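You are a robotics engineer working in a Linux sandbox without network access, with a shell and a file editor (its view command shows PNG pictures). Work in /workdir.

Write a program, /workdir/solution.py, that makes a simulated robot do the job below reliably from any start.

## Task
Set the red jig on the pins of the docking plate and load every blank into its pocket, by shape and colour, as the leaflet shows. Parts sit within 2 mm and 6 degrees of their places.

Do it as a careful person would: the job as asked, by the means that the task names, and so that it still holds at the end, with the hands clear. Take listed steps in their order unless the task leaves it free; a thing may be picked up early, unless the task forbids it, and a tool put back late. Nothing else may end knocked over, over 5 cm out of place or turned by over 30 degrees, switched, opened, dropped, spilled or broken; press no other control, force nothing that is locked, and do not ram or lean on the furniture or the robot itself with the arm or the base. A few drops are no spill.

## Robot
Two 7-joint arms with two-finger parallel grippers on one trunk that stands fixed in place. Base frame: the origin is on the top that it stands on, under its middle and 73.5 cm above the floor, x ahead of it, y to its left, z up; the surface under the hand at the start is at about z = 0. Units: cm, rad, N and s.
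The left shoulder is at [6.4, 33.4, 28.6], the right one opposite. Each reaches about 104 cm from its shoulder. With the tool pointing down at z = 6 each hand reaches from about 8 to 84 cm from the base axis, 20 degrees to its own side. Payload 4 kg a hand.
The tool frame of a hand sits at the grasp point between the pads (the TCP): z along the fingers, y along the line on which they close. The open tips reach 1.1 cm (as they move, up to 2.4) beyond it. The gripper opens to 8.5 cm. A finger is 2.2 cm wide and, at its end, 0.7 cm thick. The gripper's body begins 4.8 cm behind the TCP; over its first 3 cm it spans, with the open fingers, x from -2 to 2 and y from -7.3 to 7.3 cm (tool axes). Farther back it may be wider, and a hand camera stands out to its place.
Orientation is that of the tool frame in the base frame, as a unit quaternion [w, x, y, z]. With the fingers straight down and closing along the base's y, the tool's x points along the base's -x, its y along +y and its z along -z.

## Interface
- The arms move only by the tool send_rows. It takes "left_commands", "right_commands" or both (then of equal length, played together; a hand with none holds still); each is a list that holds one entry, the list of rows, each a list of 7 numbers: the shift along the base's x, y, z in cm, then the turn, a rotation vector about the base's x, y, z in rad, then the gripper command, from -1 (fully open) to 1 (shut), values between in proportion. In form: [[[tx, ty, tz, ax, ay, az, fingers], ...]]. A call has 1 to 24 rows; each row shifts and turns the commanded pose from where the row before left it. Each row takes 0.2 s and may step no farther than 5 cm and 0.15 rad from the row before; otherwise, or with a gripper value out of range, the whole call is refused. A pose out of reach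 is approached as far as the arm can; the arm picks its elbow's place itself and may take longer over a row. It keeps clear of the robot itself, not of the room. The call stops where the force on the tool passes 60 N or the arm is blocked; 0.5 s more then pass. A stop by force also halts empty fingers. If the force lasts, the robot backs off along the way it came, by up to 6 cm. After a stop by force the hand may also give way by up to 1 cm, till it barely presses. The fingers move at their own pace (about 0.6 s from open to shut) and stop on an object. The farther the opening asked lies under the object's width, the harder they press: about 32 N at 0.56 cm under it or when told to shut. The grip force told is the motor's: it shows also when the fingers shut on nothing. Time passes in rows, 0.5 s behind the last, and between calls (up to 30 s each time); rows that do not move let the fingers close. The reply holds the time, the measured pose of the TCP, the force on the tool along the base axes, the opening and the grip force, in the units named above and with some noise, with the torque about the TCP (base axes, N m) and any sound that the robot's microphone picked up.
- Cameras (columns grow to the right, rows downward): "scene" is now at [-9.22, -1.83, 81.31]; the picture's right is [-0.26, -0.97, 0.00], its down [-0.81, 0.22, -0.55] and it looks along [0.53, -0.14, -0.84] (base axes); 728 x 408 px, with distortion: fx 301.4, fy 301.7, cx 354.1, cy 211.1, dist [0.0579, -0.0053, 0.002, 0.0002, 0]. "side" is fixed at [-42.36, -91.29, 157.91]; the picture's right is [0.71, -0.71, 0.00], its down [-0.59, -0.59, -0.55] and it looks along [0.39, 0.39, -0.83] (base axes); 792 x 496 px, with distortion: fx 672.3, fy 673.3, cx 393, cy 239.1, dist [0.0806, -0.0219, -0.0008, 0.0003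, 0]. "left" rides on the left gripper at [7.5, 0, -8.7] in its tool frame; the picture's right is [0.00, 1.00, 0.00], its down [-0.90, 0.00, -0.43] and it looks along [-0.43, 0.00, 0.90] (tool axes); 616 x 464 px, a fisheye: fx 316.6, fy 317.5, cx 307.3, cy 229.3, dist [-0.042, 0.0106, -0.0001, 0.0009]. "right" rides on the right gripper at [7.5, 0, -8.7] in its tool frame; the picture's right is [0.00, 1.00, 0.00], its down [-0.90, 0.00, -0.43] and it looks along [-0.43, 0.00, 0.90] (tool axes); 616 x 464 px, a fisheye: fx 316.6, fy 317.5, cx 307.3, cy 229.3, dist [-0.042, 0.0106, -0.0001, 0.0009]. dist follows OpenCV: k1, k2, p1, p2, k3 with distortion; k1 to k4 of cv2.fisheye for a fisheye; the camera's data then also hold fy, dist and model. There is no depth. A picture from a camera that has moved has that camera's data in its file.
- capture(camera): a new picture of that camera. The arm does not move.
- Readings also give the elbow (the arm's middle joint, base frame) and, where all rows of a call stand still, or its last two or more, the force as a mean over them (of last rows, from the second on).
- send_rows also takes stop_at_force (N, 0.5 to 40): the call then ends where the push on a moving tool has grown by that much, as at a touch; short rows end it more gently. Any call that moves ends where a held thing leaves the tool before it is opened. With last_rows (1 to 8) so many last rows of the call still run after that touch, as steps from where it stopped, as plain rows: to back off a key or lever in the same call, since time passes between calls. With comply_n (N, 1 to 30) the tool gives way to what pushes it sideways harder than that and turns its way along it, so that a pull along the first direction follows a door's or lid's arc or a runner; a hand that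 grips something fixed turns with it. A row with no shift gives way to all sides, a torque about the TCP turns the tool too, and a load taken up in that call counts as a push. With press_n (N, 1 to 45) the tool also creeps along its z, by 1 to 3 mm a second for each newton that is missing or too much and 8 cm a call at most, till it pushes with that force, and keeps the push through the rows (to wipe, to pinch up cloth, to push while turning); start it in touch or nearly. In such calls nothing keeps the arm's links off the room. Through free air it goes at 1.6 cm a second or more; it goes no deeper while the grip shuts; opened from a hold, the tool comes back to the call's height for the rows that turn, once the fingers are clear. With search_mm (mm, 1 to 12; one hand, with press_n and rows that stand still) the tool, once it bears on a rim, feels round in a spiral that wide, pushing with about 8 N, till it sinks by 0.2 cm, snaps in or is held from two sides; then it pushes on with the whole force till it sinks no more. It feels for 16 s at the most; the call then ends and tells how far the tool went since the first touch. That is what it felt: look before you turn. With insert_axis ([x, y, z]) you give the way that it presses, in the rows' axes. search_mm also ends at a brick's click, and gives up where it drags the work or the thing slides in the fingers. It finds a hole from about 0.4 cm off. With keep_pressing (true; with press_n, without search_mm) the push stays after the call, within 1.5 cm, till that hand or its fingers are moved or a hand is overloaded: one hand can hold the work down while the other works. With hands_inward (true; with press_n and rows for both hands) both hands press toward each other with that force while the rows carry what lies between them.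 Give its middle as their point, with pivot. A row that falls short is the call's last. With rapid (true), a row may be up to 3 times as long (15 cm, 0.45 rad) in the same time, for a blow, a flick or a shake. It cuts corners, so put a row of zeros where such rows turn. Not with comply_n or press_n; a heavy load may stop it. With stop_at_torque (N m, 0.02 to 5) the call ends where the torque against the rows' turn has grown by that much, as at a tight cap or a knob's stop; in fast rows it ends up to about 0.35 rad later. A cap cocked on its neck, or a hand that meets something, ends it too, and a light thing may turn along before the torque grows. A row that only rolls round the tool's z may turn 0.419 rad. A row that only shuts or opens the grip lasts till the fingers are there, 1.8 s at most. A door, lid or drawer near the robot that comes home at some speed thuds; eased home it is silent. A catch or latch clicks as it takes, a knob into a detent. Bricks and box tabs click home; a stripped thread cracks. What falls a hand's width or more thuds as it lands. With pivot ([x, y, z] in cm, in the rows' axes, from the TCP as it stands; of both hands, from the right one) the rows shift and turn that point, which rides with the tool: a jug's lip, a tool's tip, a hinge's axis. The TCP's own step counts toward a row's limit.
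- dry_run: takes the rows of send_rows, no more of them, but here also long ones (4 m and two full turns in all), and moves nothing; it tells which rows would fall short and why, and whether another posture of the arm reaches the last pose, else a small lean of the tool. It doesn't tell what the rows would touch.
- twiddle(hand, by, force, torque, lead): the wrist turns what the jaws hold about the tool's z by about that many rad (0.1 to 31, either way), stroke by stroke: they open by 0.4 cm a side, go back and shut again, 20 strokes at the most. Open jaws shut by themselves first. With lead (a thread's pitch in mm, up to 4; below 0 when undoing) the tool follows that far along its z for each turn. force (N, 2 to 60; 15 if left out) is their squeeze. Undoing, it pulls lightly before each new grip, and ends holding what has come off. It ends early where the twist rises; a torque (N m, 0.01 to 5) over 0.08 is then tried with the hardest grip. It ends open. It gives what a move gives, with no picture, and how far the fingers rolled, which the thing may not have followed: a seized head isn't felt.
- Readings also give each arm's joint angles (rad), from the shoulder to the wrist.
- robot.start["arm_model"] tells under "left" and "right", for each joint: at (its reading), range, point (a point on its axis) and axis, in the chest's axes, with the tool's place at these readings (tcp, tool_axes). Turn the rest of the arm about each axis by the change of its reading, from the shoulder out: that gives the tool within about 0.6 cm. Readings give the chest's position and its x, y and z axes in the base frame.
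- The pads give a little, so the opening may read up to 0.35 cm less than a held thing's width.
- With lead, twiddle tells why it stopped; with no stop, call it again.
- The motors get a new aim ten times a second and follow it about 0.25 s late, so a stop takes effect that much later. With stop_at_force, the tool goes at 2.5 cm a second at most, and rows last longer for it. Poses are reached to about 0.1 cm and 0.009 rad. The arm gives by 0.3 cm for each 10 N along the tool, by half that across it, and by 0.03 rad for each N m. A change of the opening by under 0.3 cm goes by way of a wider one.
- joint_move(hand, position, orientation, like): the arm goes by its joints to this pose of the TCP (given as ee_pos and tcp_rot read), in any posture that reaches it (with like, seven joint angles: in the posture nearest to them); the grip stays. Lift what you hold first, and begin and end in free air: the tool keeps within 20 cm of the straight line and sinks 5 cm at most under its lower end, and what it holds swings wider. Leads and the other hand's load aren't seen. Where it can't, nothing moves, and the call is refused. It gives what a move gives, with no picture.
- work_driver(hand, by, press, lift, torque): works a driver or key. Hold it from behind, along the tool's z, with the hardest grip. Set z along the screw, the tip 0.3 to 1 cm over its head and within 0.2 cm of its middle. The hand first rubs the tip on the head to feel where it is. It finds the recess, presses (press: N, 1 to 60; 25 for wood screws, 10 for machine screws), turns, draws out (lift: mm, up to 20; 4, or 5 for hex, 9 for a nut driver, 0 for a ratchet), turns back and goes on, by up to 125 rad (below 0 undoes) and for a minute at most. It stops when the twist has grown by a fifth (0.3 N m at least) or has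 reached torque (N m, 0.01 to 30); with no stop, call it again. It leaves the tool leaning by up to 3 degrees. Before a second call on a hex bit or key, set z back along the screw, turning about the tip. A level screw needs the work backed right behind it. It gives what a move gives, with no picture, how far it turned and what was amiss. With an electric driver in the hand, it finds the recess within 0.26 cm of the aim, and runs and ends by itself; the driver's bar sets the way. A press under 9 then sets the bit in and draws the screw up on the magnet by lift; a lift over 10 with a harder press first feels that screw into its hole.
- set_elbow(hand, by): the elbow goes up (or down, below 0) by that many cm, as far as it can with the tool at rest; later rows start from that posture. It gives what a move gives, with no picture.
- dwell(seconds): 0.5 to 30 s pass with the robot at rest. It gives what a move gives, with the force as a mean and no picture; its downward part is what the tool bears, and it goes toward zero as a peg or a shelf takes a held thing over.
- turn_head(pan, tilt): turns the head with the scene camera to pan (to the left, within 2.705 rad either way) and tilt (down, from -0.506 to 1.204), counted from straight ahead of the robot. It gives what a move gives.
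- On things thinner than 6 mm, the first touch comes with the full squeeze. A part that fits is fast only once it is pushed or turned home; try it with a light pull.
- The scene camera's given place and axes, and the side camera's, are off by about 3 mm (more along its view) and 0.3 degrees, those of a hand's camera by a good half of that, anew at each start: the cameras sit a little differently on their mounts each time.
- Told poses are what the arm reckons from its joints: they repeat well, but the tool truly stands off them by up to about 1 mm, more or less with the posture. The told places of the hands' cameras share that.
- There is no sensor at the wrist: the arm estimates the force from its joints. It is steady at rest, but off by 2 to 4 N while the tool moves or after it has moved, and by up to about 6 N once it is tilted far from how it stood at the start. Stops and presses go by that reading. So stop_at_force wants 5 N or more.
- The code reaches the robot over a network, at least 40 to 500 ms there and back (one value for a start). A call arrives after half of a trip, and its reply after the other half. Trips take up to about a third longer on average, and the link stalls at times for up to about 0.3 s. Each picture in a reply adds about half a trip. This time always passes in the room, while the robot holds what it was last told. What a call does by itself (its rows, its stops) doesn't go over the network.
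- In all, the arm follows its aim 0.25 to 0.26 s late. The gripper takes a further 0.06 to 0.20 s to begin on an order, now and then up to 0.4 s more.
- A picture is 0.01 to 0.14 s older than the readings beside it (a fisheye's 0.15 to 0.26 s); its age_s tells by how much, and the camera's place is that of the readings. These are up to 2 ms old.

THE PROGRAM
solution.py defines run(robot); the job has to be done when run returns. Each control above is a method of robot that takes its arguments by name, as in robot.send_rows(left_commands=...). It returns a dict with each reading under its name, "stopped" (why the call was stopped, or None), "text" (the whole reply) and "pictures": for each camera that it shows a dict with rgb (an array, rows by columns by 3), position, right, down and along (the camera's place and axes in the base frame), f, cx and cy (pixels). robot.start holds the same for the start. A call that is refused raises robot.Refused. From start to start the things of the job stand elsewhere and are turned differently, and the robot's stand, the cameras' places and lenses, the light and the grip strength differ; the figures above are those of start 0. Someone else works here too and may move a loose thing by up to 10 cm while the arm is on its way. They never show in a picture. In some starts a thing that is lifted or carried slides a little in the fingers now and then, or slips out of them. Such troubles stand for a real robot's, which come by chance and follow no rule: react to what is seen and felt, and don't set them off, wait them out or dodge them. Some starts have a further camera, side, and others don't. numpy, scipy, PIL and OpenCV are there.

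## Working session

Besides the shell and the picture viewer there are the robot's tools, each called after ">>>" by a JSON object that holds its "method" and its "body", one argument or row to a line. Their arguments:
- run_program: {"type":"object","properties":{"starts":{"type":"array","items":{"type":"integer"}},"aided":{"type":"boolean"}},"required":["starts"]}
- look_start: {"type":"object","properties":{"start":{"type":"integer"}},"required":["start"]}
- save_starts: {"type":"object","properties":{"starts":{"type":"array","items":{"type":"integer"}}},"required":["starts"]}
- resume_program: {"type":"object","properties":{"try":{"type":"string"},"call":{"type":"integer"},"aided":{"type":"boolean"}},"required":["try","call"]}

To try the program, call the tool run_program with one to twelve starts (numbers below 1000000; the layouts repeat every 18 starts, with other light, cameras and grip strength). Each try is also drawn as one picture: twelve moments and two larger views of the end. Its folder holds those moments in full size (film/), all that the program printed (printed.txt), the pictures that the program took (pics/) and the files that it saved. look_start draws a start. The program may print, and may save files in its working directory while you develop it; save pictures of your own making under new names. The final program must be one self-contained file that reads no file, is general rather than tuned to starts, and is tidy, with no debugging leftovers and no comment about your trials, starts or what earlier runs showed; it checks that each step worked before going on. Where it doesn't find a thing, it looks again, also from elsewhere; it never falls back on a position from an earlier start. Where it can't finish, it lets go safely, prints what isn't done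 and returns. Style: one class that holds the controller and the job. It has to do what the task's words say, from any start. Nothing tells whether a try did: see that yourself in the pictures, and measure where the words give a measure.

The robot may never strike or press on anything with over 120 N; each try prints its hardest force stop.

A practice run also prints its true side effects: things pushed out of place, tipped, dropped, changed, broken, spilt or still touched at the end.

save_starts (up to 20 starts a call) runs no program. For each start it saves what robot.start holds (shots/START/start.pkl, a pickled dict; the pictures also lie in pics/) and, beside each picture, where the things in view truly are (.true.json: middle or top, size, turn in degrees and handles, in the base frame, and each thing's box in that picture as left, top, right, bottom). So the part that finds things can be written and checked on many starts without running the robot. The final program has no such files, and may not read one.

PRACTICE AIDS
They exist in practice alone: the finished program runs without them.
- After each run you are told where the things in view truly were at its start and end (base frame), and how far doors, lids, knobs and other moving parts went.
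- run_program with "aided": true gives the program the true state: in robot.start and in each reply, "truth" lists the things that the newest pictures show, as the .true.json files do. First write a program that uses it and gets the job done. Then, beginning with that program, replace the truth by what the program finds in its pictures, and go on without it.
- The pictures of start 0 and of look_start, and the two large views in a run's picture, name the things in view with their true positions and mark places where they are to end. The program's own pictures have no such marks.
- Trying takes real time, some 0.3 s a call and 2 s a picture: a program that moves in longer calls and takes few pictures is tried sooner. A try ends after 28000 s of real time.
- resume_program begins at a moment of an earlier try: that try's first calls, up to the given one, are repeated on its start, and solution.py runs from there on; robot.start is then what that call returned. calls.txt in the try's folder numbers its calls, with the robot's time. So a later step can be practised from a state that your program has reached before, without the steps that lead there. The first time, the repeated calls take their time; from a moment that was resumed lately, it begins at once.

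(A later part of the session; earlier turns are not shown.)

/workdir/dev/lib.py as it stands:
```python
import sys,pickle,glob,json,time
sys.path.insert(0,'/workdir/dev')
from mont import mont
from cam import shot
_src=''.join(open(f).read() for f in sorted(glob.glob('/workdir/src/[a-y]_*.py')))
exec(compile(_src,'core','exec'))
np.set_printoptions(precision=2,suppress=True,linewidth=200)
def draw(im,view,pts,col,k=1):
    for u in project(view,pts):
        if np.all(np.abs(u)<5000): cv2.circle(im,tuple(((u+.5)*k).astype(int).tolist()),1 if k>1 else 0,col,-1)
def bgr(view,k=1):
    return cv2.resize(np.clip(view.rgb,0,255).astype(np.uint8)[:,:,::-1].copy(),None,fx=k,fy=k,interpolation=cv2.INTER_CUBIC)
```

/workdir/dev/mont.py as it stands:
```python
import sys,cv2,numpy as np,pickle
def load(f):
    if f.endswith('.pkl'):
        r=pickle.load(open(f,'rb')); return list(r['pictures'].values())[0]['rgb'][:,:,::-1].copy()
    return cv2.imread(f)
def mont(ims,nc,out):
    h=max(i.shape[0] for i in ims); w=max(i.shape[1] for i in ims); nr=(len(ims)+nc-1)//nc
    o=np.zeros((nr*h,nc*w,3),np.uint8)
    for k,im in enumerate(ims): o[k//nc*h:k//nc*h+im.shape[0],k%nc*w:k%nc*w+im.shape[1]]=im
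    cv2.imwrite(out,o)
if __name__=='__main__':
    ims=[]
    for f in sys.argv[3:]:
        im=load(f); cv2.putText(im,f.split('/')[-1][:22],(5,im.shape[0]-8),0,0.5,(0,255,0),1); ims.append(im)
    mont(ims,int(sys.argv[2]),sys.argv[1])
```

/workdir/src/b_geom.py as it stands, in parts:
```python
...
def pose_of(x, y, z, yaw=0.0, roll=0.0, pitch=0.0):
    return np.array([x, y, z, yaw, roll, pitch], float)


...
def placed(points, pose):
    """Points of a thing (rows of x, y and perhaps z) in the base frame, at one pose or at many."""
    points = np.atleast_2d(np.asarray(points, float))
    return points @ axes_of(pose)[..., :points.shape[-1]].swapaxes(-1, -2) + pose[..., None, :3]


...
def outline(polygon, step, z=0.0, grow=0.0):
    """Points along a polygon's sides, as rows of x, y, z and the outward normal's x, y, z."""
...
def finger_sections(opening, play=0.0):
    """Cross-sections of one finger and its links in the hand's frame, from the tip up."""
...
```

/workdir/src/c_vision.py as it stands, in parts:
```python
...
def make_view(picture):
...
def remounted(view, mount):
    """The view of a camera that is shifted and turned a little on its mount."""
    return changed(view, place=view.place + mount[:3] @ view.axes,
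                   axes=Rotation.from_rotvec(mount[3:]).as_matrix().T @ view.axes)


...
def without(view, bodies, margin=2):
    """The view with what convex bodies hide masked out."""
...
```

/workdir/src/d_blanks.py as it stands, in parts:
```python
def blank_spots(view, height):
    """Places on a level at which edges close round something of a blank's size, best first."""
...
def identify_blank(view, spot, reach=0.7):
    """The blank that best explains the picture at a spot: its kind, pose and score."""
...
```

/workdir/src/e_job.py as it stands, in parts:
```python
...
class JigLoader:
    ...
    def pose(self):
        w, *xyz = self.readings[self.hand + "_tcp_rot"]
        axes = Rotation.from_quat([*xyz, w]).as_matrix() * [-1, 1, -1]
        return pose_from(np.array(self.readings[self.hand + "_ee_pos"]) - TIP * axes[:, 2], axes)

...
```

View /workdir/start0/pics/000_scene.png

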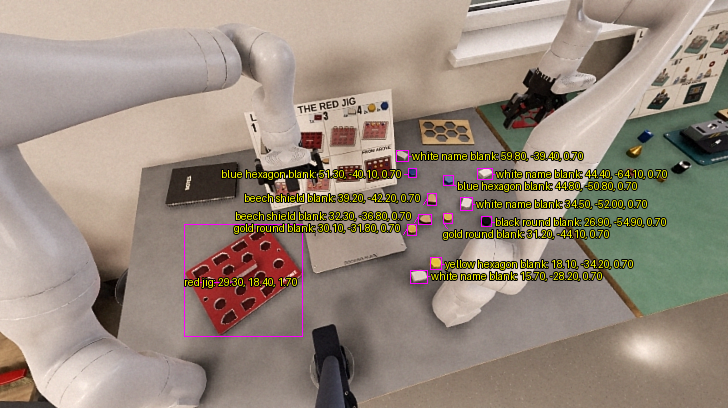

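```bash
cd /workdir && grep -v "dry " runs/007_start0/printed.txt | cut -c1-200 | sed -n 1,110p
```

```text
FIXTURES [ 36.63 -12.99   0.8   -1.57   0.     0.  ] [ 49.13 -10.89   0.    -1.61   0.     0.  ]
  [2] t3/2 ['follow', 'move', 'send'] r 8 [ 31.975 -55.01   28.01    0.002  -0.     -0.002] w 8.53 F [2.5, 0.3, -0.5] q [-0.6  0.1  0.2  1.8 -0.   1.3 -2.4]  
  [4] t6/5 ['follow', 'move', 'send'] l 10 [29.993 19.791 17.03   0.721 -0.004  0.001] w 8.53 F [1.2, -1.1, -0.8] q [ 0.6  0.1  0.1  2.2 -0.   0.9  1.9]  
  [5] capture left use/calibrate/look_round/look_at/capture
  [7] t10/10 ['follow', 'move', 'send'] l 18 [30.093 19.802  8.98   2.618  0.004 -0.001] w 8.53 F [1.4, -0.2, 0.7] q [ 0.8  0.3  0.4  2.3 -0.2  0.6  0.2]  
  [8] capture left use/calibrate/look_round/look_at/capture
  [10] t14/15 ['follow', 'move', 'send'] l 18 [29.943 19.791 13.12  -1.765 -0.003 -0.   ] w 8.53 F [2.8, -0.4, 0.9] q [ 1.3  0.2  0.9  2.3 -0.2  0.7 -1.6]  
  [11] capture left use/calibrate/look_round/look_at/capture
CALIB left [ 0.2192  0.0037 -0.1837 -0.0012 -0.0005 -0.0012] [29.271 18.407  1.     5.129  0.     0.   ] TRUE-est [ 0.03 -0.01  0.  ] yaw 0.1 tilt 0
  [13] t18/20 ['follow', 'move', 'send'] l 13 [ 36.606 -12.943  17.78   -1.765  -0.001  -0.002] w 8.53 F [1.4, -1.7, 0.4] q [ 1.3  0.7  0.7  1.3 -0.5  1.3 -2. ]  
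  [14] capture left _run_module_as_main/_run_code/measure_plate/look_at/capture
PLATE [ 36.108 -14.127   0.8    -1.576   0.      0.   ] [ 48.63 -12.15   0.    -1.62   0.     0.  ]
PLAN ('jig', 'left', 0.8, 1.8, array([29.27, 18.41,  1.48, -1.15,  0.  ,  0.  ]), array([ 36.11, -14.13,   2.28,  -1.58,   0.  ,   0.  ]), 'TRUE-est [ 0.03 -0.01  0.  ] yaw 0.1 tilt 0')
  [16] t22/25 ['follow', 'move', 'send'] l 13 [29.201 18.389 12.44  -1.152  0.004 -0.002] w 4.21 F [1.2, 0.4, 0.1] q [ 1.5  0.3  1.1  2.3 -0.3  0.7 -2.1]  
  [17] capture left _run_code/bring/take/observe/capture
PLAN ('jig', 'left', -0.2, 1.8, array([29.28, 18.42,  1.47, -1.15, -0.  , -0.  ]), array([ 36.11, -14.13,   2.28,  -1.58,   0.  ,   0.  ]), 'TRUE-est [ 0.02 -0.02  0.  ] yaw 0.1 tilt 0')
  [19] t25/30 ['grip', 'move', 'send'] l 5 [29.369 18.501  4.11  -1.153 -0.004  0.002] w 4.21 F [1.0, -1.2, 1.0] q [ 1.1  0.5  0.7  2.4 -0.8  0.5 -1.7]  
  [20] t27/32 ['settle', 'move', 'send'] l 7 [29.253 18.399  1.49  -1.153 -0.003  0.001] w 4.21 F [1.9, -3.1, 2.4] q [ 1.   0.6  0.6  2.4 -0.9  0.4 -1.6]  
  [21] t28/33 ['settle', 'move', 'send'] l 2 [29.262 18.392  1.5   -1.153  0.003 -0.005] w 4.21 F [0.8, -1.8, 2.1] q [ 1.   0.6  0.6  2.4 -0.9  0.4 -1.6]  
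  [22] t29/35 ['settle', 'move', 'send'] l 2 [29.293 18.479  1.46  -1.152 -0.003  0.001] w 4.21 F [1.2, 0.5, 0.8] q [ 1.   0.6  0.6  2.4 -0.9  0.4 -1.6]  
  [23] t30/36 ['grip', 'set_fingers', 'send'] l 2 [29.293 18.469  1.46  -1.152 -0.003  0.001] w 1.76 F [2.3, -1.1, 1.6] q [ 1.   0.6  0.6  2.4 -0.9  0.4 -1.6]  
  [24] t31/39 ['grip', 'move', 'send'] l 3 [29.281 18.388  3.64  -1.162 -0.007 -0.007] w 1.76 F [4.0, -0.2, -5.0] q [ 1.1  0.5  0.7  2.4 -0.8  0.5 -1.7]  
  [26] t36/45 ['follow', 'move', 'send'] l 21 [ 36.097 -14.043   4.43   -1.576   0.007  -0.001] w 1.76 F [0.7, 0.6, -5.3] q [ 1.4  0.9  0.7  1.4 -0.6  1.  -2.1]  
  [27] capture left _run_code/bring/put/aim/capture
AIM jig [-0.044  0.01   0.435  0.002 -0.003  0.003] TRUE-est [ 0.02 -0.01  0.  ] yaw 0.4 tilt 1
  [28] t38/49 ['settle', 'move', 'send'] l 2 [ 36.163 -14.07    4.02   -1.571  -0.007   0.004] w 1.76 F [1.4, 0.2, -4.1] q [ 1.4  0.9  0.7  1.4 -0.6  1.  -2.1]  
  [29] t38/50 ['settle', 'move', 'send'] l 2 [ 36.113 -14.14    3.95   -1.569  -0.007   0.004] w 1.76 F [2.4, -0.5, -5.2] q [ 1.4  0.9  0.7  1.4 -0.6  1.  -2.1]  
  [30] t40/52 ['settle', 'move', 'send'] l 2 [ 36.137 -14.043   3.99   -1.578   0.003   0.003] w 1.76 F [2.4, 0.5, -3.6] q [ 1.4  0.9  0.7  1.4 -0.6  1.  -2.1]  
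  [31] t42/55 ['lower', 'move', 'send'] l 11 [ 36.047 -13.973   2.27   -1.574  -0.001  -0.001] w 1.76 F [1.1, -1.2, -4.0] q [ 1.4  0.9  0.7  1.4 -0.6  1.  -2.1] stopped in row 11 (left hand): the forc
LOWER 0.04 [-0.07  0.11]
  [32] t44/57 ['release', 'set_fingers', 'send'] l 2 [ 36.137 -14.087   2.24   -1.574  -0.006   0.006] w 2.52 F [0.8, -0.9, 3.0] q [ 1.4  0.9  0.7  1.4 -0.6  1.  -2.1]  
  [33] t47/59 ['release', 'move', 'send'] l 9 [ 36.127 -14.053   8.62   -1.574  -0.006   0.003] w 2.52 F [2.3, -0.1, 0.3] q [ 1.4  0.9  0.7  1.4 -0.6  1.1 -2.2]  
  [34] capture left _run_module_as_main/_run_code/bring/in_place/capture
  [36] t52/68 ['follow', 'move', 'send'] l 21 [32.083 47.953 28.05  -1.576  0.001  0.001] w 2.52 F [3.2, -1.5, -0.5] q [ 1.1 -0.3  1.4  1.9  0.3  1.3 -1.4]  
  [38] t58/75 ['follow', 'move', 'send'] r 24 [ 34.059 -34.645  22.98    2.808   0.002   0.   ] w 8.53 F [1.0, 0.8, -1.7] q [-0.2  0.  -0.2  2.   0.   1.1 -0.3]  
  [39] t63/82 ['follow', 'move', 'send'] r 23 [ 36.21  -14.24   17.87   -0.664   0.      0.   ] w 8.53 F [3.1, 1.2, -0.9] q [ 0.   0.3 -0.7  1.9  0.2  1.   1.7]  
  [40] capture right use/calibrate/look_round/look_at/capture
  [42] t67/89 ['follow', 'move', 'send'] r 18 [ 36.091 -14.115   9.79   -2.568   0.002  -0.001] w 8.53 F [1.8, 0.5, -1.6] q [ 0.4  0.4 -0.2  2.1  0.1  0.7 -0.1]  
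  [43] capture right use/calibrate/look_round/look_at/capture
  [45] t72/95 ['follow', 'move', 'send'] r 18 [ 36.085 -14.158  13.81    1.819  -0.008  -0.003] w 8.53 F [-1.4, 2.4, -1.5] q [ 0.8  0.3  0.3  2.  -0.1  0.8 -1.8]  
  [46] capture right use/calibrate/look_round/look_at/capture
CALIB right [ 0.1432  0.0404 -0.0091 -0.0005  0.0008 -0.0005] [ 35.999 -13.969   1.8     4.712   0.      0.   ] TRUE-est [ 0.   -0.03  0.  ] yaw 0.1 tilt 0
PLAN None
  [48] t75/102 ['follow', 'move', 'send'] r 10 [ 31.954 -36.117  20.03    1.819   0.003   0.002] w 8.53 F [0.4, 3.1, -1.4] q [ 0.4 -0.   0.5  2.2  0.   1.  -1.2]  
  [49] capture right _run_code/bring/take/survey/capture
numpy/_core/_methods.py:134: RuntimeWarning: overflow encountered in reduce
  ret = umr_sum(arr, axis, dtype, out, keepdims, where=where)
MAP gold(30,-32)0.94 black(17,-42)0.87 beech(39,-42)0.92 beech(32,-37)0.90 yellow(18,-34)0.90 beech(11,-55)0.90 gold(31,-44)0.91 white(60,-39)0.93 blue(51,-40)0.85 white(34,-52)0.59 black(27,-55)0.63 
PLAN ('white', 'right', 1.9, 2.6, array([ 34.43, -51.92,   0.7 ,   2.38,   0.  ,   0.  ]), array([44.21, -5.28,  1.9 , -1.57,  0.  ,  0.  ]), 'TRUE-est [ 0.07 -0.08  0.  ] yaw 0.6 tilt 0')
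  [51] t79/111 ['follow', 'move', 'send'] r 10 [ 34.432 -51.915   5.08    2.379  -0.005   0.002] w 3.74 F [0.3, 1.5, 0.6] q [-0.5  0.5  0.2  2.2 -0.2  0.5  0. ]  
  [52] capture right _run_code/bring/take/observe/capture
MAP black(27,-55)0.74 yellow(21,-65)0.85 beech(39,-42)0.84 blue(45,-51)0.84 white(34,-52)0.95 blue(51,-40)0.79 gold(30,-32)0.94 black(17,-42)0.87 beech(32,-37)0.90 yellow(18,-34)0.90 beech(11,-55)0.90
PLAN ('white', 'right', 0.6, 2.6, array([ 34.4 , -52.03,   0.7 ,   2.39,   0.  ,   0.  ]), array([44.21, -5.28,  1.9 , -1.57,  0.  ,  0.  ]), 'TRUE-est [0.1  0.03 0.  ] yaw 0.0 tilt 0')
  [54] t81/117 ['grip', 'move', 'send'] r 2 [ 34.356 -52.05    2.13    2.385   0.007  -0.002] w 3.74 F [0.1, -0.3, 0.6] q [-0.5  0.6  0.1  2.2 -0.2  0.4  0. ]  
  [55] t83/119 ['settle', 'move', 'send'] r 4 [ 34.5   -52.04    0.7     2.394   0.      0.   ] w 3.74 F [-0.1, 0.4, 0.3] q [-0.5  0.6  0.1  2.2 -0.2  0.4  0. ]  
  [56] t84/120 ['settle', 'move', 'send'] r 2 [ 34.374 -52.032   0.69    2.392  -0.001   0.002] w 3.74 F [0.4, 0.9, 0.0] q [-0.5  0.6  0.1  2.2 -0.2  0.4  0. ]  
  [57] t85/122 ['grip', 'set_fingers', 'send'] r 2 [ 34.374 -52.032   0.69    2.392  -0.001   0.002] w 2.59 F [0.5, 0.8, 0.4] q [-0.5  0.6  0.1  2.2 -0.2  0.4  0. ]  
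  [58] t86/125 ['grip', 'move', 'send'] r 3 [ 34.365 -52.029   2.89    2.384   0.004  -0.005] w 2.59 F [-0.1, 4.2, -4.1] q [-0.5  0.5  0.2  2.2 -0.2  0.4  0. ]  
  [60] t91/134 ['follow', 'move', 'send'] r 21 [44.27  -5.257  4.1   -1.568 -0.004  0.001] w 2.59 F [1.7, 1.3, -1.9] q [ 0.4  0.7 -0.4  1.7  0.4  0.8  0.6]  
  [61] capture right _run_code/bring/put/aim/capture
AIM 0 white jig [-0.037 -0.005  0.     0.   ] 193 0.81 blank [-0.096 -0.087 -0.001  0.007] 69 0.93 TRUE-est [-0.07  0.06 -0.  ] yaw 0.8 tilt 0
  [62] t92/139 ['settle', 'move', 'send'] r 4 [44.237 -5.36   2.71  -1.578  0.003  0.   ] w 2.59 F [1.7, 1.5, -1.1] q [ 0.4  0.8 -0.4  1.7  0.4  0.7  0.6]  
  [63] t94/140 ['settle', 'move', 'send'] r 2 [44.247 -5.36   2.75  -1.579  0.003  0.   ] w 2.59 F [1.7, 2.1, -1.4] q [ 0.4  0.8 -0.4  1.7  0.4  0.7  0.6]  
  [64] t96/144 ['lower', 'move', 'send'] r 7 [44.273 -5.4    1.88  -1.579 -0.003 -0.   ] w 2.59 F [1.9, 1.1, 6.4] q [ 0.4  0.8 -0.4  1.7  0.4  0.7  0.6]  
LOWER -0.02 [ 0.02 -0.02]
  [65] t97/146 ['release', 'set_fingers', 'send'] r 2 [44.257 -5.393  1.88  -1.578 -0.006  0.003] w 3.28 F [3.7, 2.6, -2.5] q [ 0.4  0.8 -0.4  1.7  0.4  0.7  0.6]  
  [66] t99/150 ['release', 'move', 'send'] r 7 [44.207 -5.433  5.91  -1.578 -0.006  0.003] w 3.28 F [1.4, 1.8, -4.0] q [ 0.4  0.7 -0.4  1.7  0.4  0.8  0.6]  
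  [67] capture right _run_module_as_main/_run_code/bring/in_place/capture
SEAT 0 white True 1.00 60 d 0.07 a 0.005 TRUE-est [-0.01 -0.02 -0.  ] yaw 0.1 tilt 0
PLAN ('white', 'right', 7.7, 2.6, array([ 15.63, -28.84,   1.24,  -3.1 ,   0.  ,  -0.52]), array([ 44.2 , -10.43,   2.44,   1.57,   0.  ,  -0.52]), 'TRUE-est [-0.57  0.61  0.  ] yaw -92.1 tilt 0')
  [69] t104/158 ['follow', 'move', 'send'] r 16 [ 17.777 -28.731   5.051  -3.102   0.002  -0.518] w 3.82 F [2.3, 4.4, -0.7] q [ 0.1  0.5 -0.   2.4 -0.1  0.7 -0.1]  
  [70] capture right _run_code/bring/take/observe/capture
MAP yellow(18,-34)0.81 black(17,-42)0.75 white(16,-28)0.79 black(27,-55)0.74 yellow(21,-65)0.85 beech(39,-42)0.84 blue(45,-51)0.84 blue(51,-40)0.79 gold(30,-32)0.94 beech(32,-37)0.90 beech(11,-55)0.90
PLAN ('white', 'right', 8.5, 2.6, array([ 15.74, -28.95,   1.47,  -1.58,   0.  ,  -0.78]), array([ 44.2 , -11.83,   2.67,  -1.57,   0.  ,  -0.78]), 'TRUE-est [-0.05 -0.    0.  ] yaw 0.6 tilt 0')
  [72] t109/168 ['follow', 'move', 'send'] r 16 [ 15.844 -25.857   4.636  -1.582  -0.005  -0.78 ] w 3.82 F [4.3, 0.4, -0.2] q [ 1.   0.8 -0.3  2.3  0.4  1.  -0.2]  
  [73] capture right _run_code/bring/take/observe/capture
MAP yellow(18,-34)0.81 black(17,-42)0.75 black(27,-55)0.74 yellow(21,-65)0.85 beech(39,-42)0.84 blue(45,-51)0.84 blue(51,-40)0.79 gold(30,-32)0.94 beech(32,-37)0.90 beech(11,-55)0.90 gold(31,-44)0.91 
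PLAN ('white', 'right', 6.7, 2.6, array([ 60.33, -38.98,   1.24,   0.67,   0.  ,  -0.52]), array([ 44.2 , -11.72,   2.44,  -1.57,  -0.  ,  -0.52]), 'TRUE-est [-0.02 -0.02  0.  ] yaw -0.5 tilt 0')
  [79] t119/190 ['follow', 'move', 'send'] r 24 [ 45.795 -36.078   4.988   1.873   0.003  -0.603] w 3.82 F [1.7, 2.8, -1.9] q [-0.3  0.8  0.2  1.7 -0.6  1.2 -0.4]  
  [80] t122/194 ['follow', 'move', 'send'] r 11 [ 58.55  -40.389   5.106   0.67    0.005  -0.522] w 3.82 F [2.2, 1.1, -0.4] q [-0.2  0.7  0.3  1.9 -1.2  0.7 -1. ]  
  [81] capture right _run_code/bring/take/observe/capture
MAP blue(51,-40)0.73 white(60,-39)0.84 white(64,-33)0.48 yellow(18,-34)0.81 black(17,-42)0.75 black(27,-55)0.74 yellow(21,-65)0.85 beech(39,-42)0.84 blue(45,-51)0.84 gold(30,-32)0.94 beech(32,-37)0.90
PLAN ('white', 'right', 4.6, 2.6, array([ 60.1 , -39.11,   1.07,   0.66,   0.  ,  -0.35]), array([ 44.2 , -11.56,   2.27,  -1.57,   0.  ,  -0.35]), 'TRUE-est [0.08 0.01 0.  ] yaw 0.1 tilt 0')
  [83] t124/200 ['grip', 'move', 'send'] r 2 [ 59.824 -39.396   2.513   0.663  -0.004  -0.35 ] w 3.82 F [-0.5, 1.8, -1.9] q [-0.   0.8  0.4  1.8 -1.   0.7 -1.3]  
  [84] t125/202 ['settle', 'move', 'send'] r 4 [ 60.019 -39.115   0.975   0.663  -0.004  -0.351] w 3.82 F [1.6, -0.6, 0.7] q [-0.   0.8  0.4  1.8 -1.1  0.6 -1.3]  
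  [85] t126/203 ['settle', 'move', 'send'] r 2 [ 60.121 -39.121   1.055   0.666   0.008  -0.352] w 3.82 F [1.4, 1.1, -0.1] q [-0.   0.8  0.4  1.8 -1.1  0.7 -1.3]  
  [86] t127/205 ['settle', 'move', 'send'] r 2 [ 60.152 -39.132   1.074   0.655  -0.005  -0.351] w 3.82 F [0.5, 1.5, -1.1] q [-0.   0.8  0.4  1.8 -1.1  0.6 -1.3]  
  [87] t128/207 ['grip', 'set_fingers', 'send'] r 2 [ 60.151 -39.127   1.075   0.655  -0.003  -0.352] w 2.59 F [0.5, 1.5, -0.9] q [-0.   0.8  0.4  1.8 -1.1  0.6 -1.3]  
  [88] t130/209 ['grip', 'move', 'send'] r 3 [ 60.025 -39.094   3.248   0.662   0.003  -0.343] w 2.59 F [-0.1, 2.2, -2.1] q [-0.   0.8  0.4  1.8 -1.   0.7 -1.4]  
  [90] t136/220 ['follow', 'move', 'send'] r 24 [ 40.457 -28.322   5.763  -2.793  -0.002  -0.349] w 2.59 F [1.7, 2.9, -2.3] q [0.2 0.7 0.  1.8 0.1 1.  0.1]  
  [91] t140/227 ['follow', 'move', 'send'] r 13 [ 44.274 -11.519   4.512  -1.577  -0.     -0.348] w 2.59 F [1.3, 0.7, 0.4] q [ 0.6  0.8 -0.2  1.6  0.5  1.   0.5]  
  [92] capture right _run_code/bring/put/aim/capture
AIM 1 white jig [ 0.002  0.028  0.    -0.   ] 352 0.97 blank [ 0.135 -0.084  0.    -0.001] 65 0.93 TRUE-est [-0.08 -0.16 -0.04] yaw 0.3 tilt 0
  [93] t142/232 ['settle', 'move', 'send'] r 4 [ 44.238 -11.415   3.105  -1.568  -0.002  -0.351] w 2.59 F [2.9, 2.8, 0.3] q [ 0.6  0.8 -0.2  1.6  0.5  1.   0.5]  
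  [94] t143/233 ['settle', 'move', 'send'] r 2 [ 44.348 -11.429   3.112  -1.567  -0.002  -0.348] w 2.59 F [2.9, 2.0, 0.1] q [ 0.6  0.8 -0.2  1.6  0.5  1.   0.5]  
  [95] t144/235 ['settle', 'move', 'send'] r 2 [ 44.241 -11.402   3.214  -1.577  -0.002  -0.35 ] w 2.59 F [4.3, 2.2, -0.4] q [ 0.6  0.8 -0.2  1.6  0.5  1.   0.5]  
  [96] t146/240 ['lower', 'move', 'send'] r 7 [ 44.331 -11.398   2.286  -1.567   0.008  -0.353] w 2.59 F [3.1, 2.0, 0.8] q [ 0.6  0.8 -0.2  1.6  0.5  1.   0.5] stopped in row 7 (right hand): the force
LOWER 0.01 [0.04 0.  ]
  [97] t147/242 ['release', 'set_fingers', 'send'] r 2 [ 44.331 -11.398   2.276  -1.567   0.008  -0.353] w 3.28 F [3.5, 1.9, 0.0] q [ 0.6  0.8 -0.2  1.6  0.5  1.   0.5]  
  [98] t150/244 ['release', 'move', 'send'] r 8 [44.304 -9.878  6.376 -1.568  0.005 -0.352] w 3.28 F [0.8, 0.9, -1.5] q [ 0.6  0.8 -0.2  1.6  0.5  1.1  0.5]  
  [99] capture right _run_module_as_main/_run_code/bring/in_place/capture
SEAT 1 white True 1.00 60 d 0.13 a 0.002 TRUE-est [ 0.1  -0.02 -0.  ] yaw 0.1 tilt 0
PLAN None
  [101] t154/252 ['follow', 'move', 'send'] r 17 [ 31.75  -58.057  20.04   -1.565  -0.     -0.003] w 3.28 F [0.7, 3.8, -1.9] q [-0.8  0.2 -0.1  1.9  0.   1.   2.3]  
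  [102] capture right _run_code/bring/take/survey/capture
MAP black(17,-42)0.75 black(27,-55)0.74 yellow(21,-65)0.85 gold(31,-44)0.91 beech(11,-55)0.89 white(44,-64)0.92 blue(45,-51)0.84 blue(51,-40)0.73 beech(39,-42)0.84 white(64,-33)0.48 yellow(18,-34)0.81
PLAN ('white', 'right', 2.7, 2.6, array([ 44.36, -64.08,   0.7 ,  -1.32,   0.  ,   0.  ]), array([ 44.2 , -16.88,   1.9 ,   1.57,   0.  ,   0.  ]), 'TRUE-est [ 0.04 -0.02  0.  ] yaw -0.1 tilt 0')
  [104] t158/260 ['follow', 'move', 'send'] r 10 [ 44.398 -64.078   5.04   -1.327  -0.006  -0.002] w 3.82 F [2.6, 1.9, -1.4] q [-0.7  0.7 -0.1  1.7  0.1  0.8  2.4]  
  [105] capture right _run_code/bring/take/observe/capture
MAP white(46,-58)0.89 yellow(24,-64)0.48 black(17,-42)0.75 black(27,-55)0.74 yellow(21,-65)0.85 gold(31,-44)0.91 beech(11,-55)0.89 blue(45,-51)0.84 blue(51,-40)0.73 beech(39,-42)0.84 white(64,-33)0.48
```

```bash
cd /workdir && cat >> dev/lib.py <<'E'
def caps(run):
    C=pickle.load(open(f'/workdir/runs/{run}/caps.pkl','rb'))
    for c in C: c['run']=run
    return {c['n']:c for c in C}
def view_of(c,mask=True):
    v=make_view(dict(c['pic'],rgb=cv2.imread(f"/workdir/runs/{c['run']}/c{c['n']:04d}.png")[:,:,::-1]))
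    if c['cam']=='scene': return v
    if c['mount'] is not None: v=remounted(v,c['mount'])
    sections=finger_sections(c['width'])
    parts=[placed(np.vstack(pair)*[1,side,1],c['pose']) for pair in zip(sections,sections[1:]) for side in (1,-1)]
    return without(v,parts,5) if mask else v
E
cat > dev/t3.py <<'E'
from lib import *
C=caps('007_start0'); c=C[14]; v=view_of(c)
true=pose_of(36.0,-13.97,0.8,-PI/2)
im=bgr(v,3)
draw(im,v,placed(outline(PLATE,1.0)[:,:3],true),(0,0,255),3)
for x in PINS: draw(im,v,placed([(x,0,0),(x,0,1.5)],true),(0,255,0),3)
cv2.imwrite('dev/s1.png',im)
E
cd /workdir && PYTHONPATH=dev python dev/t3.py
```

```text
Traceback (most recent call last):
  File "/workdir/dev/t3.py", line 1, in <module>
    from lib import *
  File "/workdir/dev/lib.py", line 3, in <module>
    from mont import mont
  File "/workdir/dev/mont.py", line 1, in <module>
    import sys,cv2,numpy as np,pickle
ModuleNotFoundError: No module named 'cv2'
```

View /workdir/dev/s1.png

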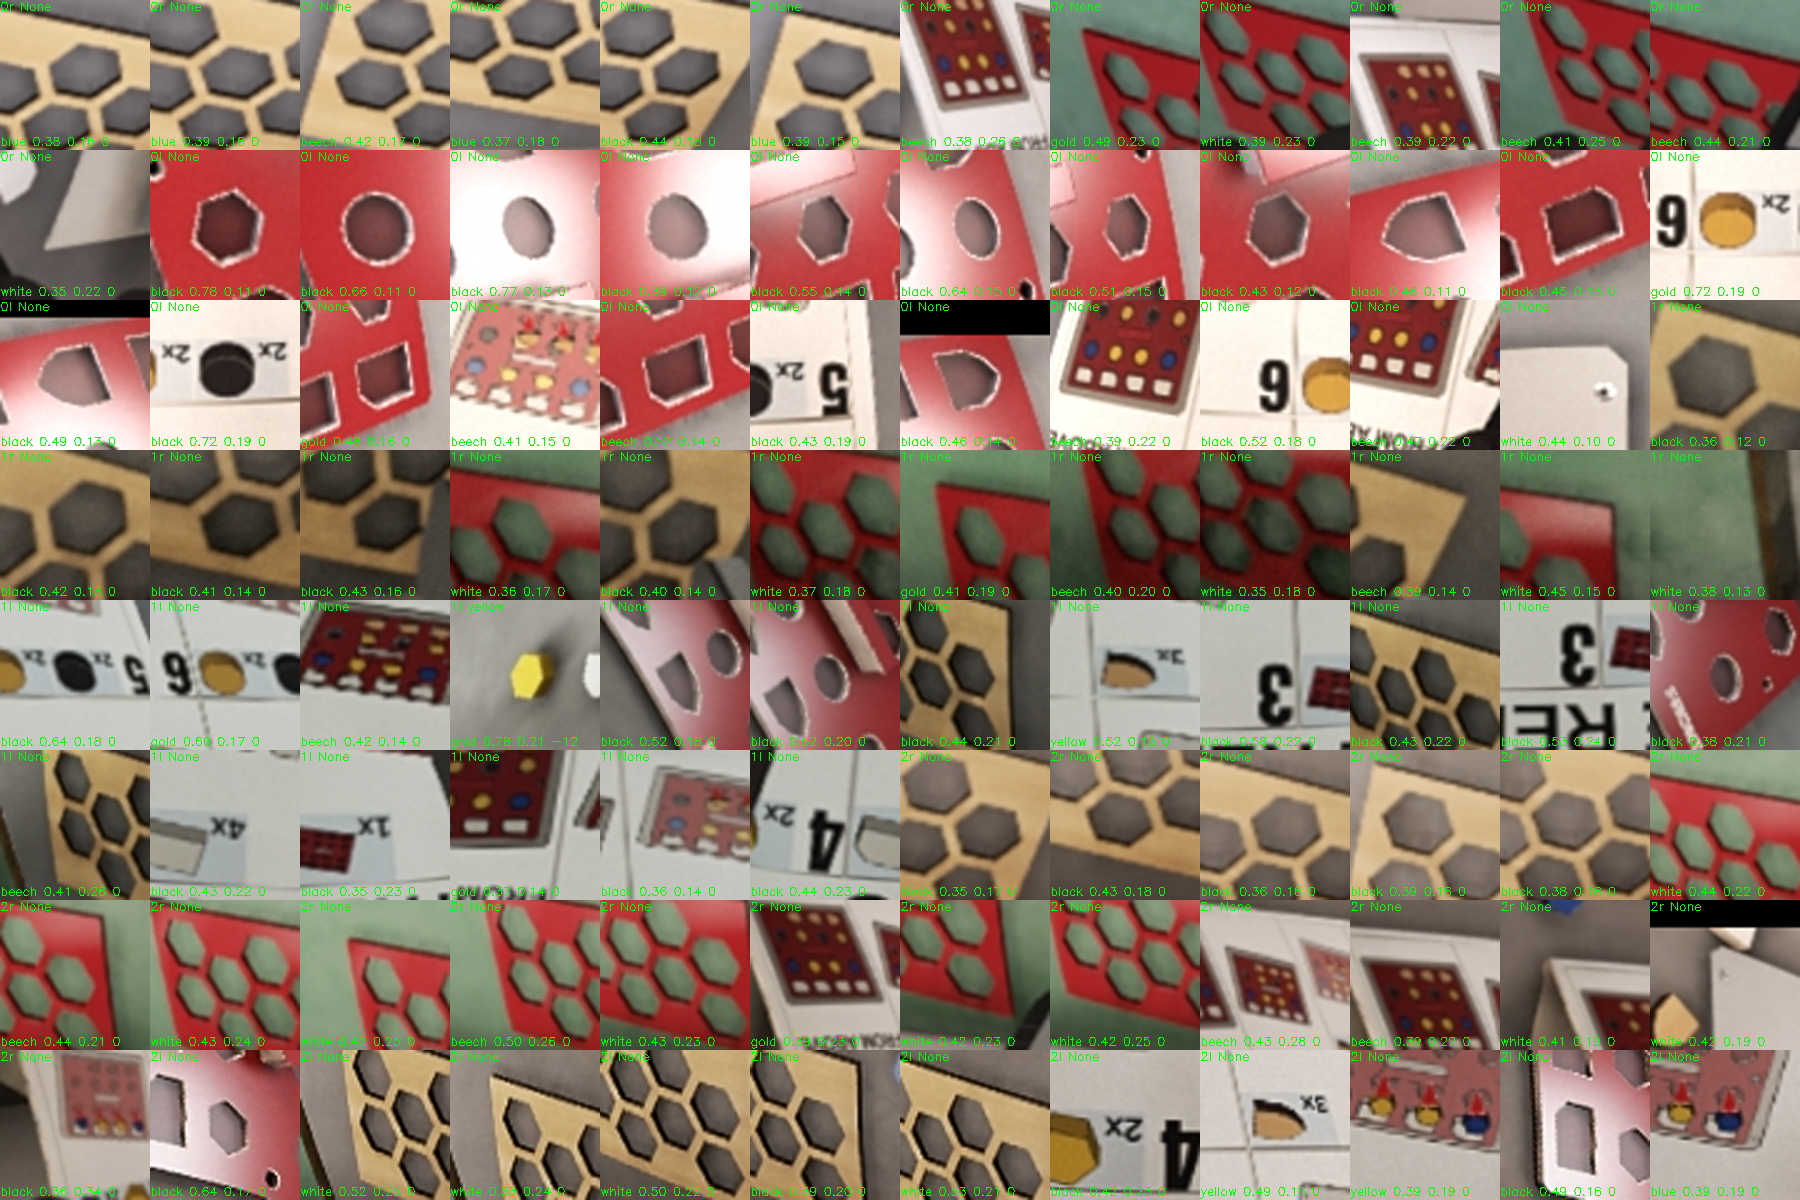

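```bash
cd /workdir && python dev/t3.py
```

```text
(no output)
```

View /workdir/dev/s1.png

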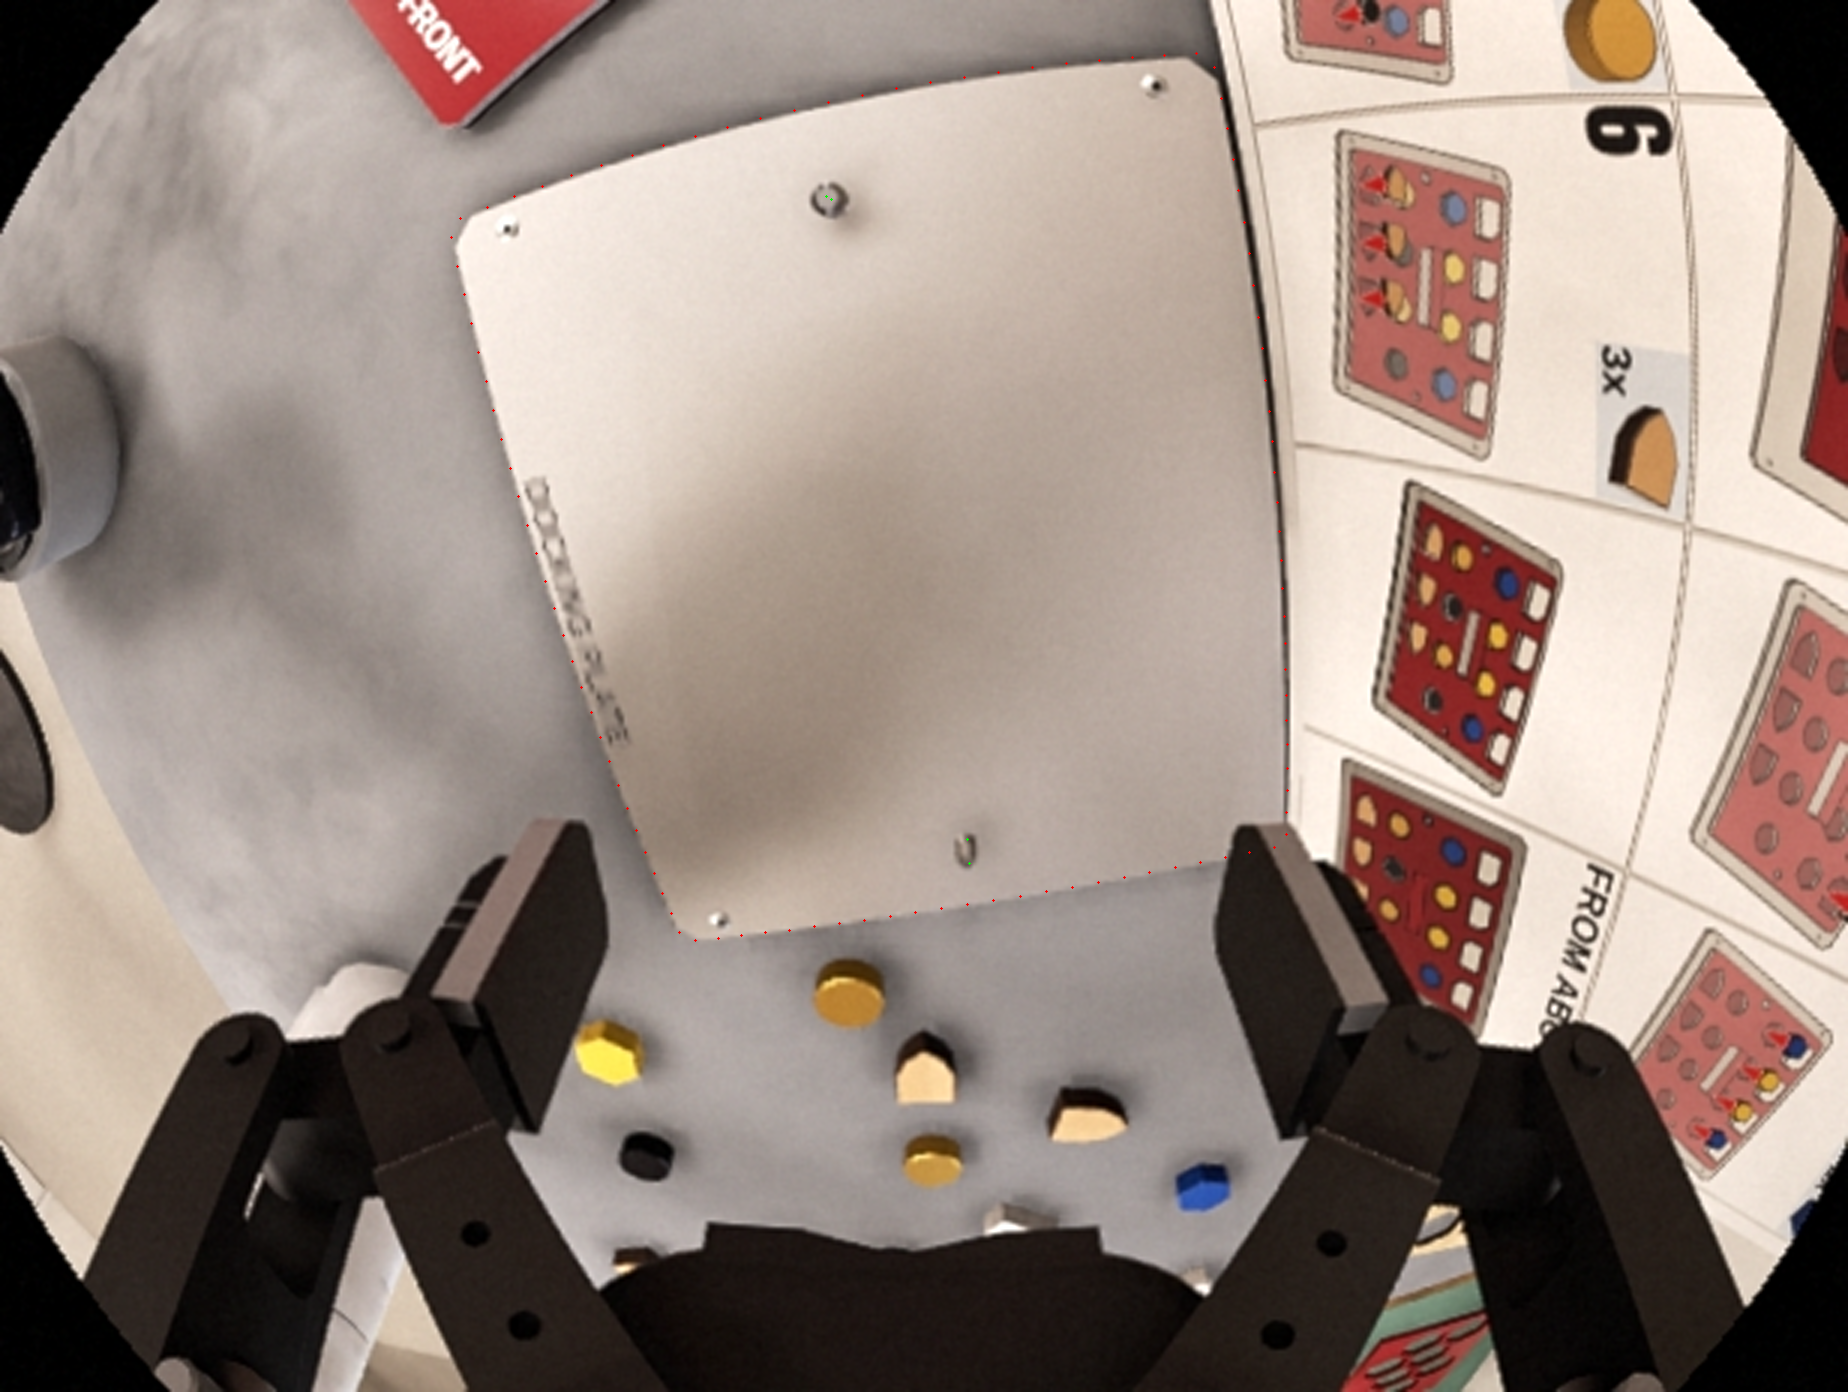

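```bash
cd /workdir && cat > dev/t3.py <<'E'
from lib import *
C=caps('007_start0')
from collections import Counter
print(Counter('/'.join(c['stack'][-3:]) for c in C.values()))
print([ (n,c['stack'][-4:]) for n,c in C.items() if 'inspect' in c['stack']][:12])
c=C[73]; v=view_of(c)
m=identify_blank(v,np.array([15.7,-28.2,1.4]))
for x in m.matches: print(x.kind,x.pose[:4],'%.2f %.2f %.2f %.2f'%(x.match,x.share,x.doubt,x.score),x.pixel)
print(blank_spots(v,1.4)[:8])
ins=[n for n,c in C.items() if 'inspect' in c['stack']][:3]
ims=[bgr(v)]+[bgr(view_of(C[n])) for n in ins]
cv2.imwrite('dev/s1.png',cv2.resize(np.vstack([np.hstack(ims[:2]),np.hstack(ims[2:])]),None,fx=1.5,fy=1.5))
print(sorted(Counter(t['name'] for t in json.load(open('shots/0/pics/000_side.true.json'))).items()) if False else open('shots/0/pics/000_side.true.json').read()[:300])
E
python dev/t3.py; ls shots/0 shots/0/pics
```

```text
Counter({'take/survey/capture': 103, 'take/observe/capture': 69, 'look_round/look_at/capture': 18, 'put/aim/capture': 16, 'bring/in_place/capture': 16, 'measure_plate/look_at/capture': 1})
[(1800, ['inspect', 'look_round', 'look_at', 'capture']), (1803, ['inspect', 'look_round', 'look_at', 'capture']), (1806, ['inspect', 'look_round', 'look_at', 'capture']), (1811, ['find_astray', 'look_round', 'look_at', 'capture']), (1814, ['find_astray', 'look_round', 'look_at', 'capture']), (1817, ['find_astray', 'look_round', 'look_at', 'capture']), (2081, ['inspect', 'look_round', 'look_at', 'capture']), (2084, ['inspect', 'look_round', 'look_at', 'capture']), (2087, ['inspect', 'look_round', 'look_at', 'capture']), (2224, ['inspect', 'look_round', 'look_at', 'capture']), (2227, ['inspect', 'look_round', 'look_at', 'capture']), (2230, ['inspect', 'look_round', 'look_at', 'capture'])]
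white [ 15.64 -28.24   1.4    4.71] 0.81 0.80 0.00 0.81 0.0877770690298057
blue [ 15.59 -28.6    1.4    0.82] 0.41 0.41 1.00 -0.09 0.0877770690298057
yellow [ 15.59 -28.6    1.4    0.82] 0.41 0.41 1.00 -0.09 0.0877770690298057
gold [ 15.55 -28.73   1.4    0.  ] 0.42 0.38 1.00 -0.10 0.0877770690298057
black [ 15.55 -28.73   1.4    0.  ] 0.42 0.38 1.00 -0.10 0.0877770690298057
beech [ 15.63 -28.24   1.4    4.7 ] 0.63 0.48 1.00 0.06 0.0877770690298057
[array([ 24.9 , -23.23,   1.4 ]), array([ 24.42, -18.91,   1.4 ]), array([ 15.54, -23.59,   1.4 ]), array([ 15.9 , -17.59,   1.4 ])]
{"time_s": 0.0, "things": [{"name": "red jig", "centre": [29.3, 18.4, 1.7], "size": [24.4, 21.0, 3.4], "yaw": -66.0, "tilt": 0, "foot_top_z": [0.0, 3.4], "box": [252, 135, 355, 210]}, {"name": "white name blank", "centre": [44.4, -64.1, 0.7], "size": [3.8, 2.6, 1.4], "yaw": -76.0, "tilt": 0, "foot_t
shots/0:
pics
start.pkl

shots/0/pics:
000_left.json
000_left.png
000_left.true.json
000_right.json
000_right.png
000_right.true.json
000_scene.json
000_scene.png
000_scene.true.json
000_side.json
000_side.png
000_side.true.json
numpy/_core/_methods.py:134: RuntimeWarning: overflow encountered in reduce
  ret = umr_sum(arr, axis, dtype, out, keepdims, where=where)
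```

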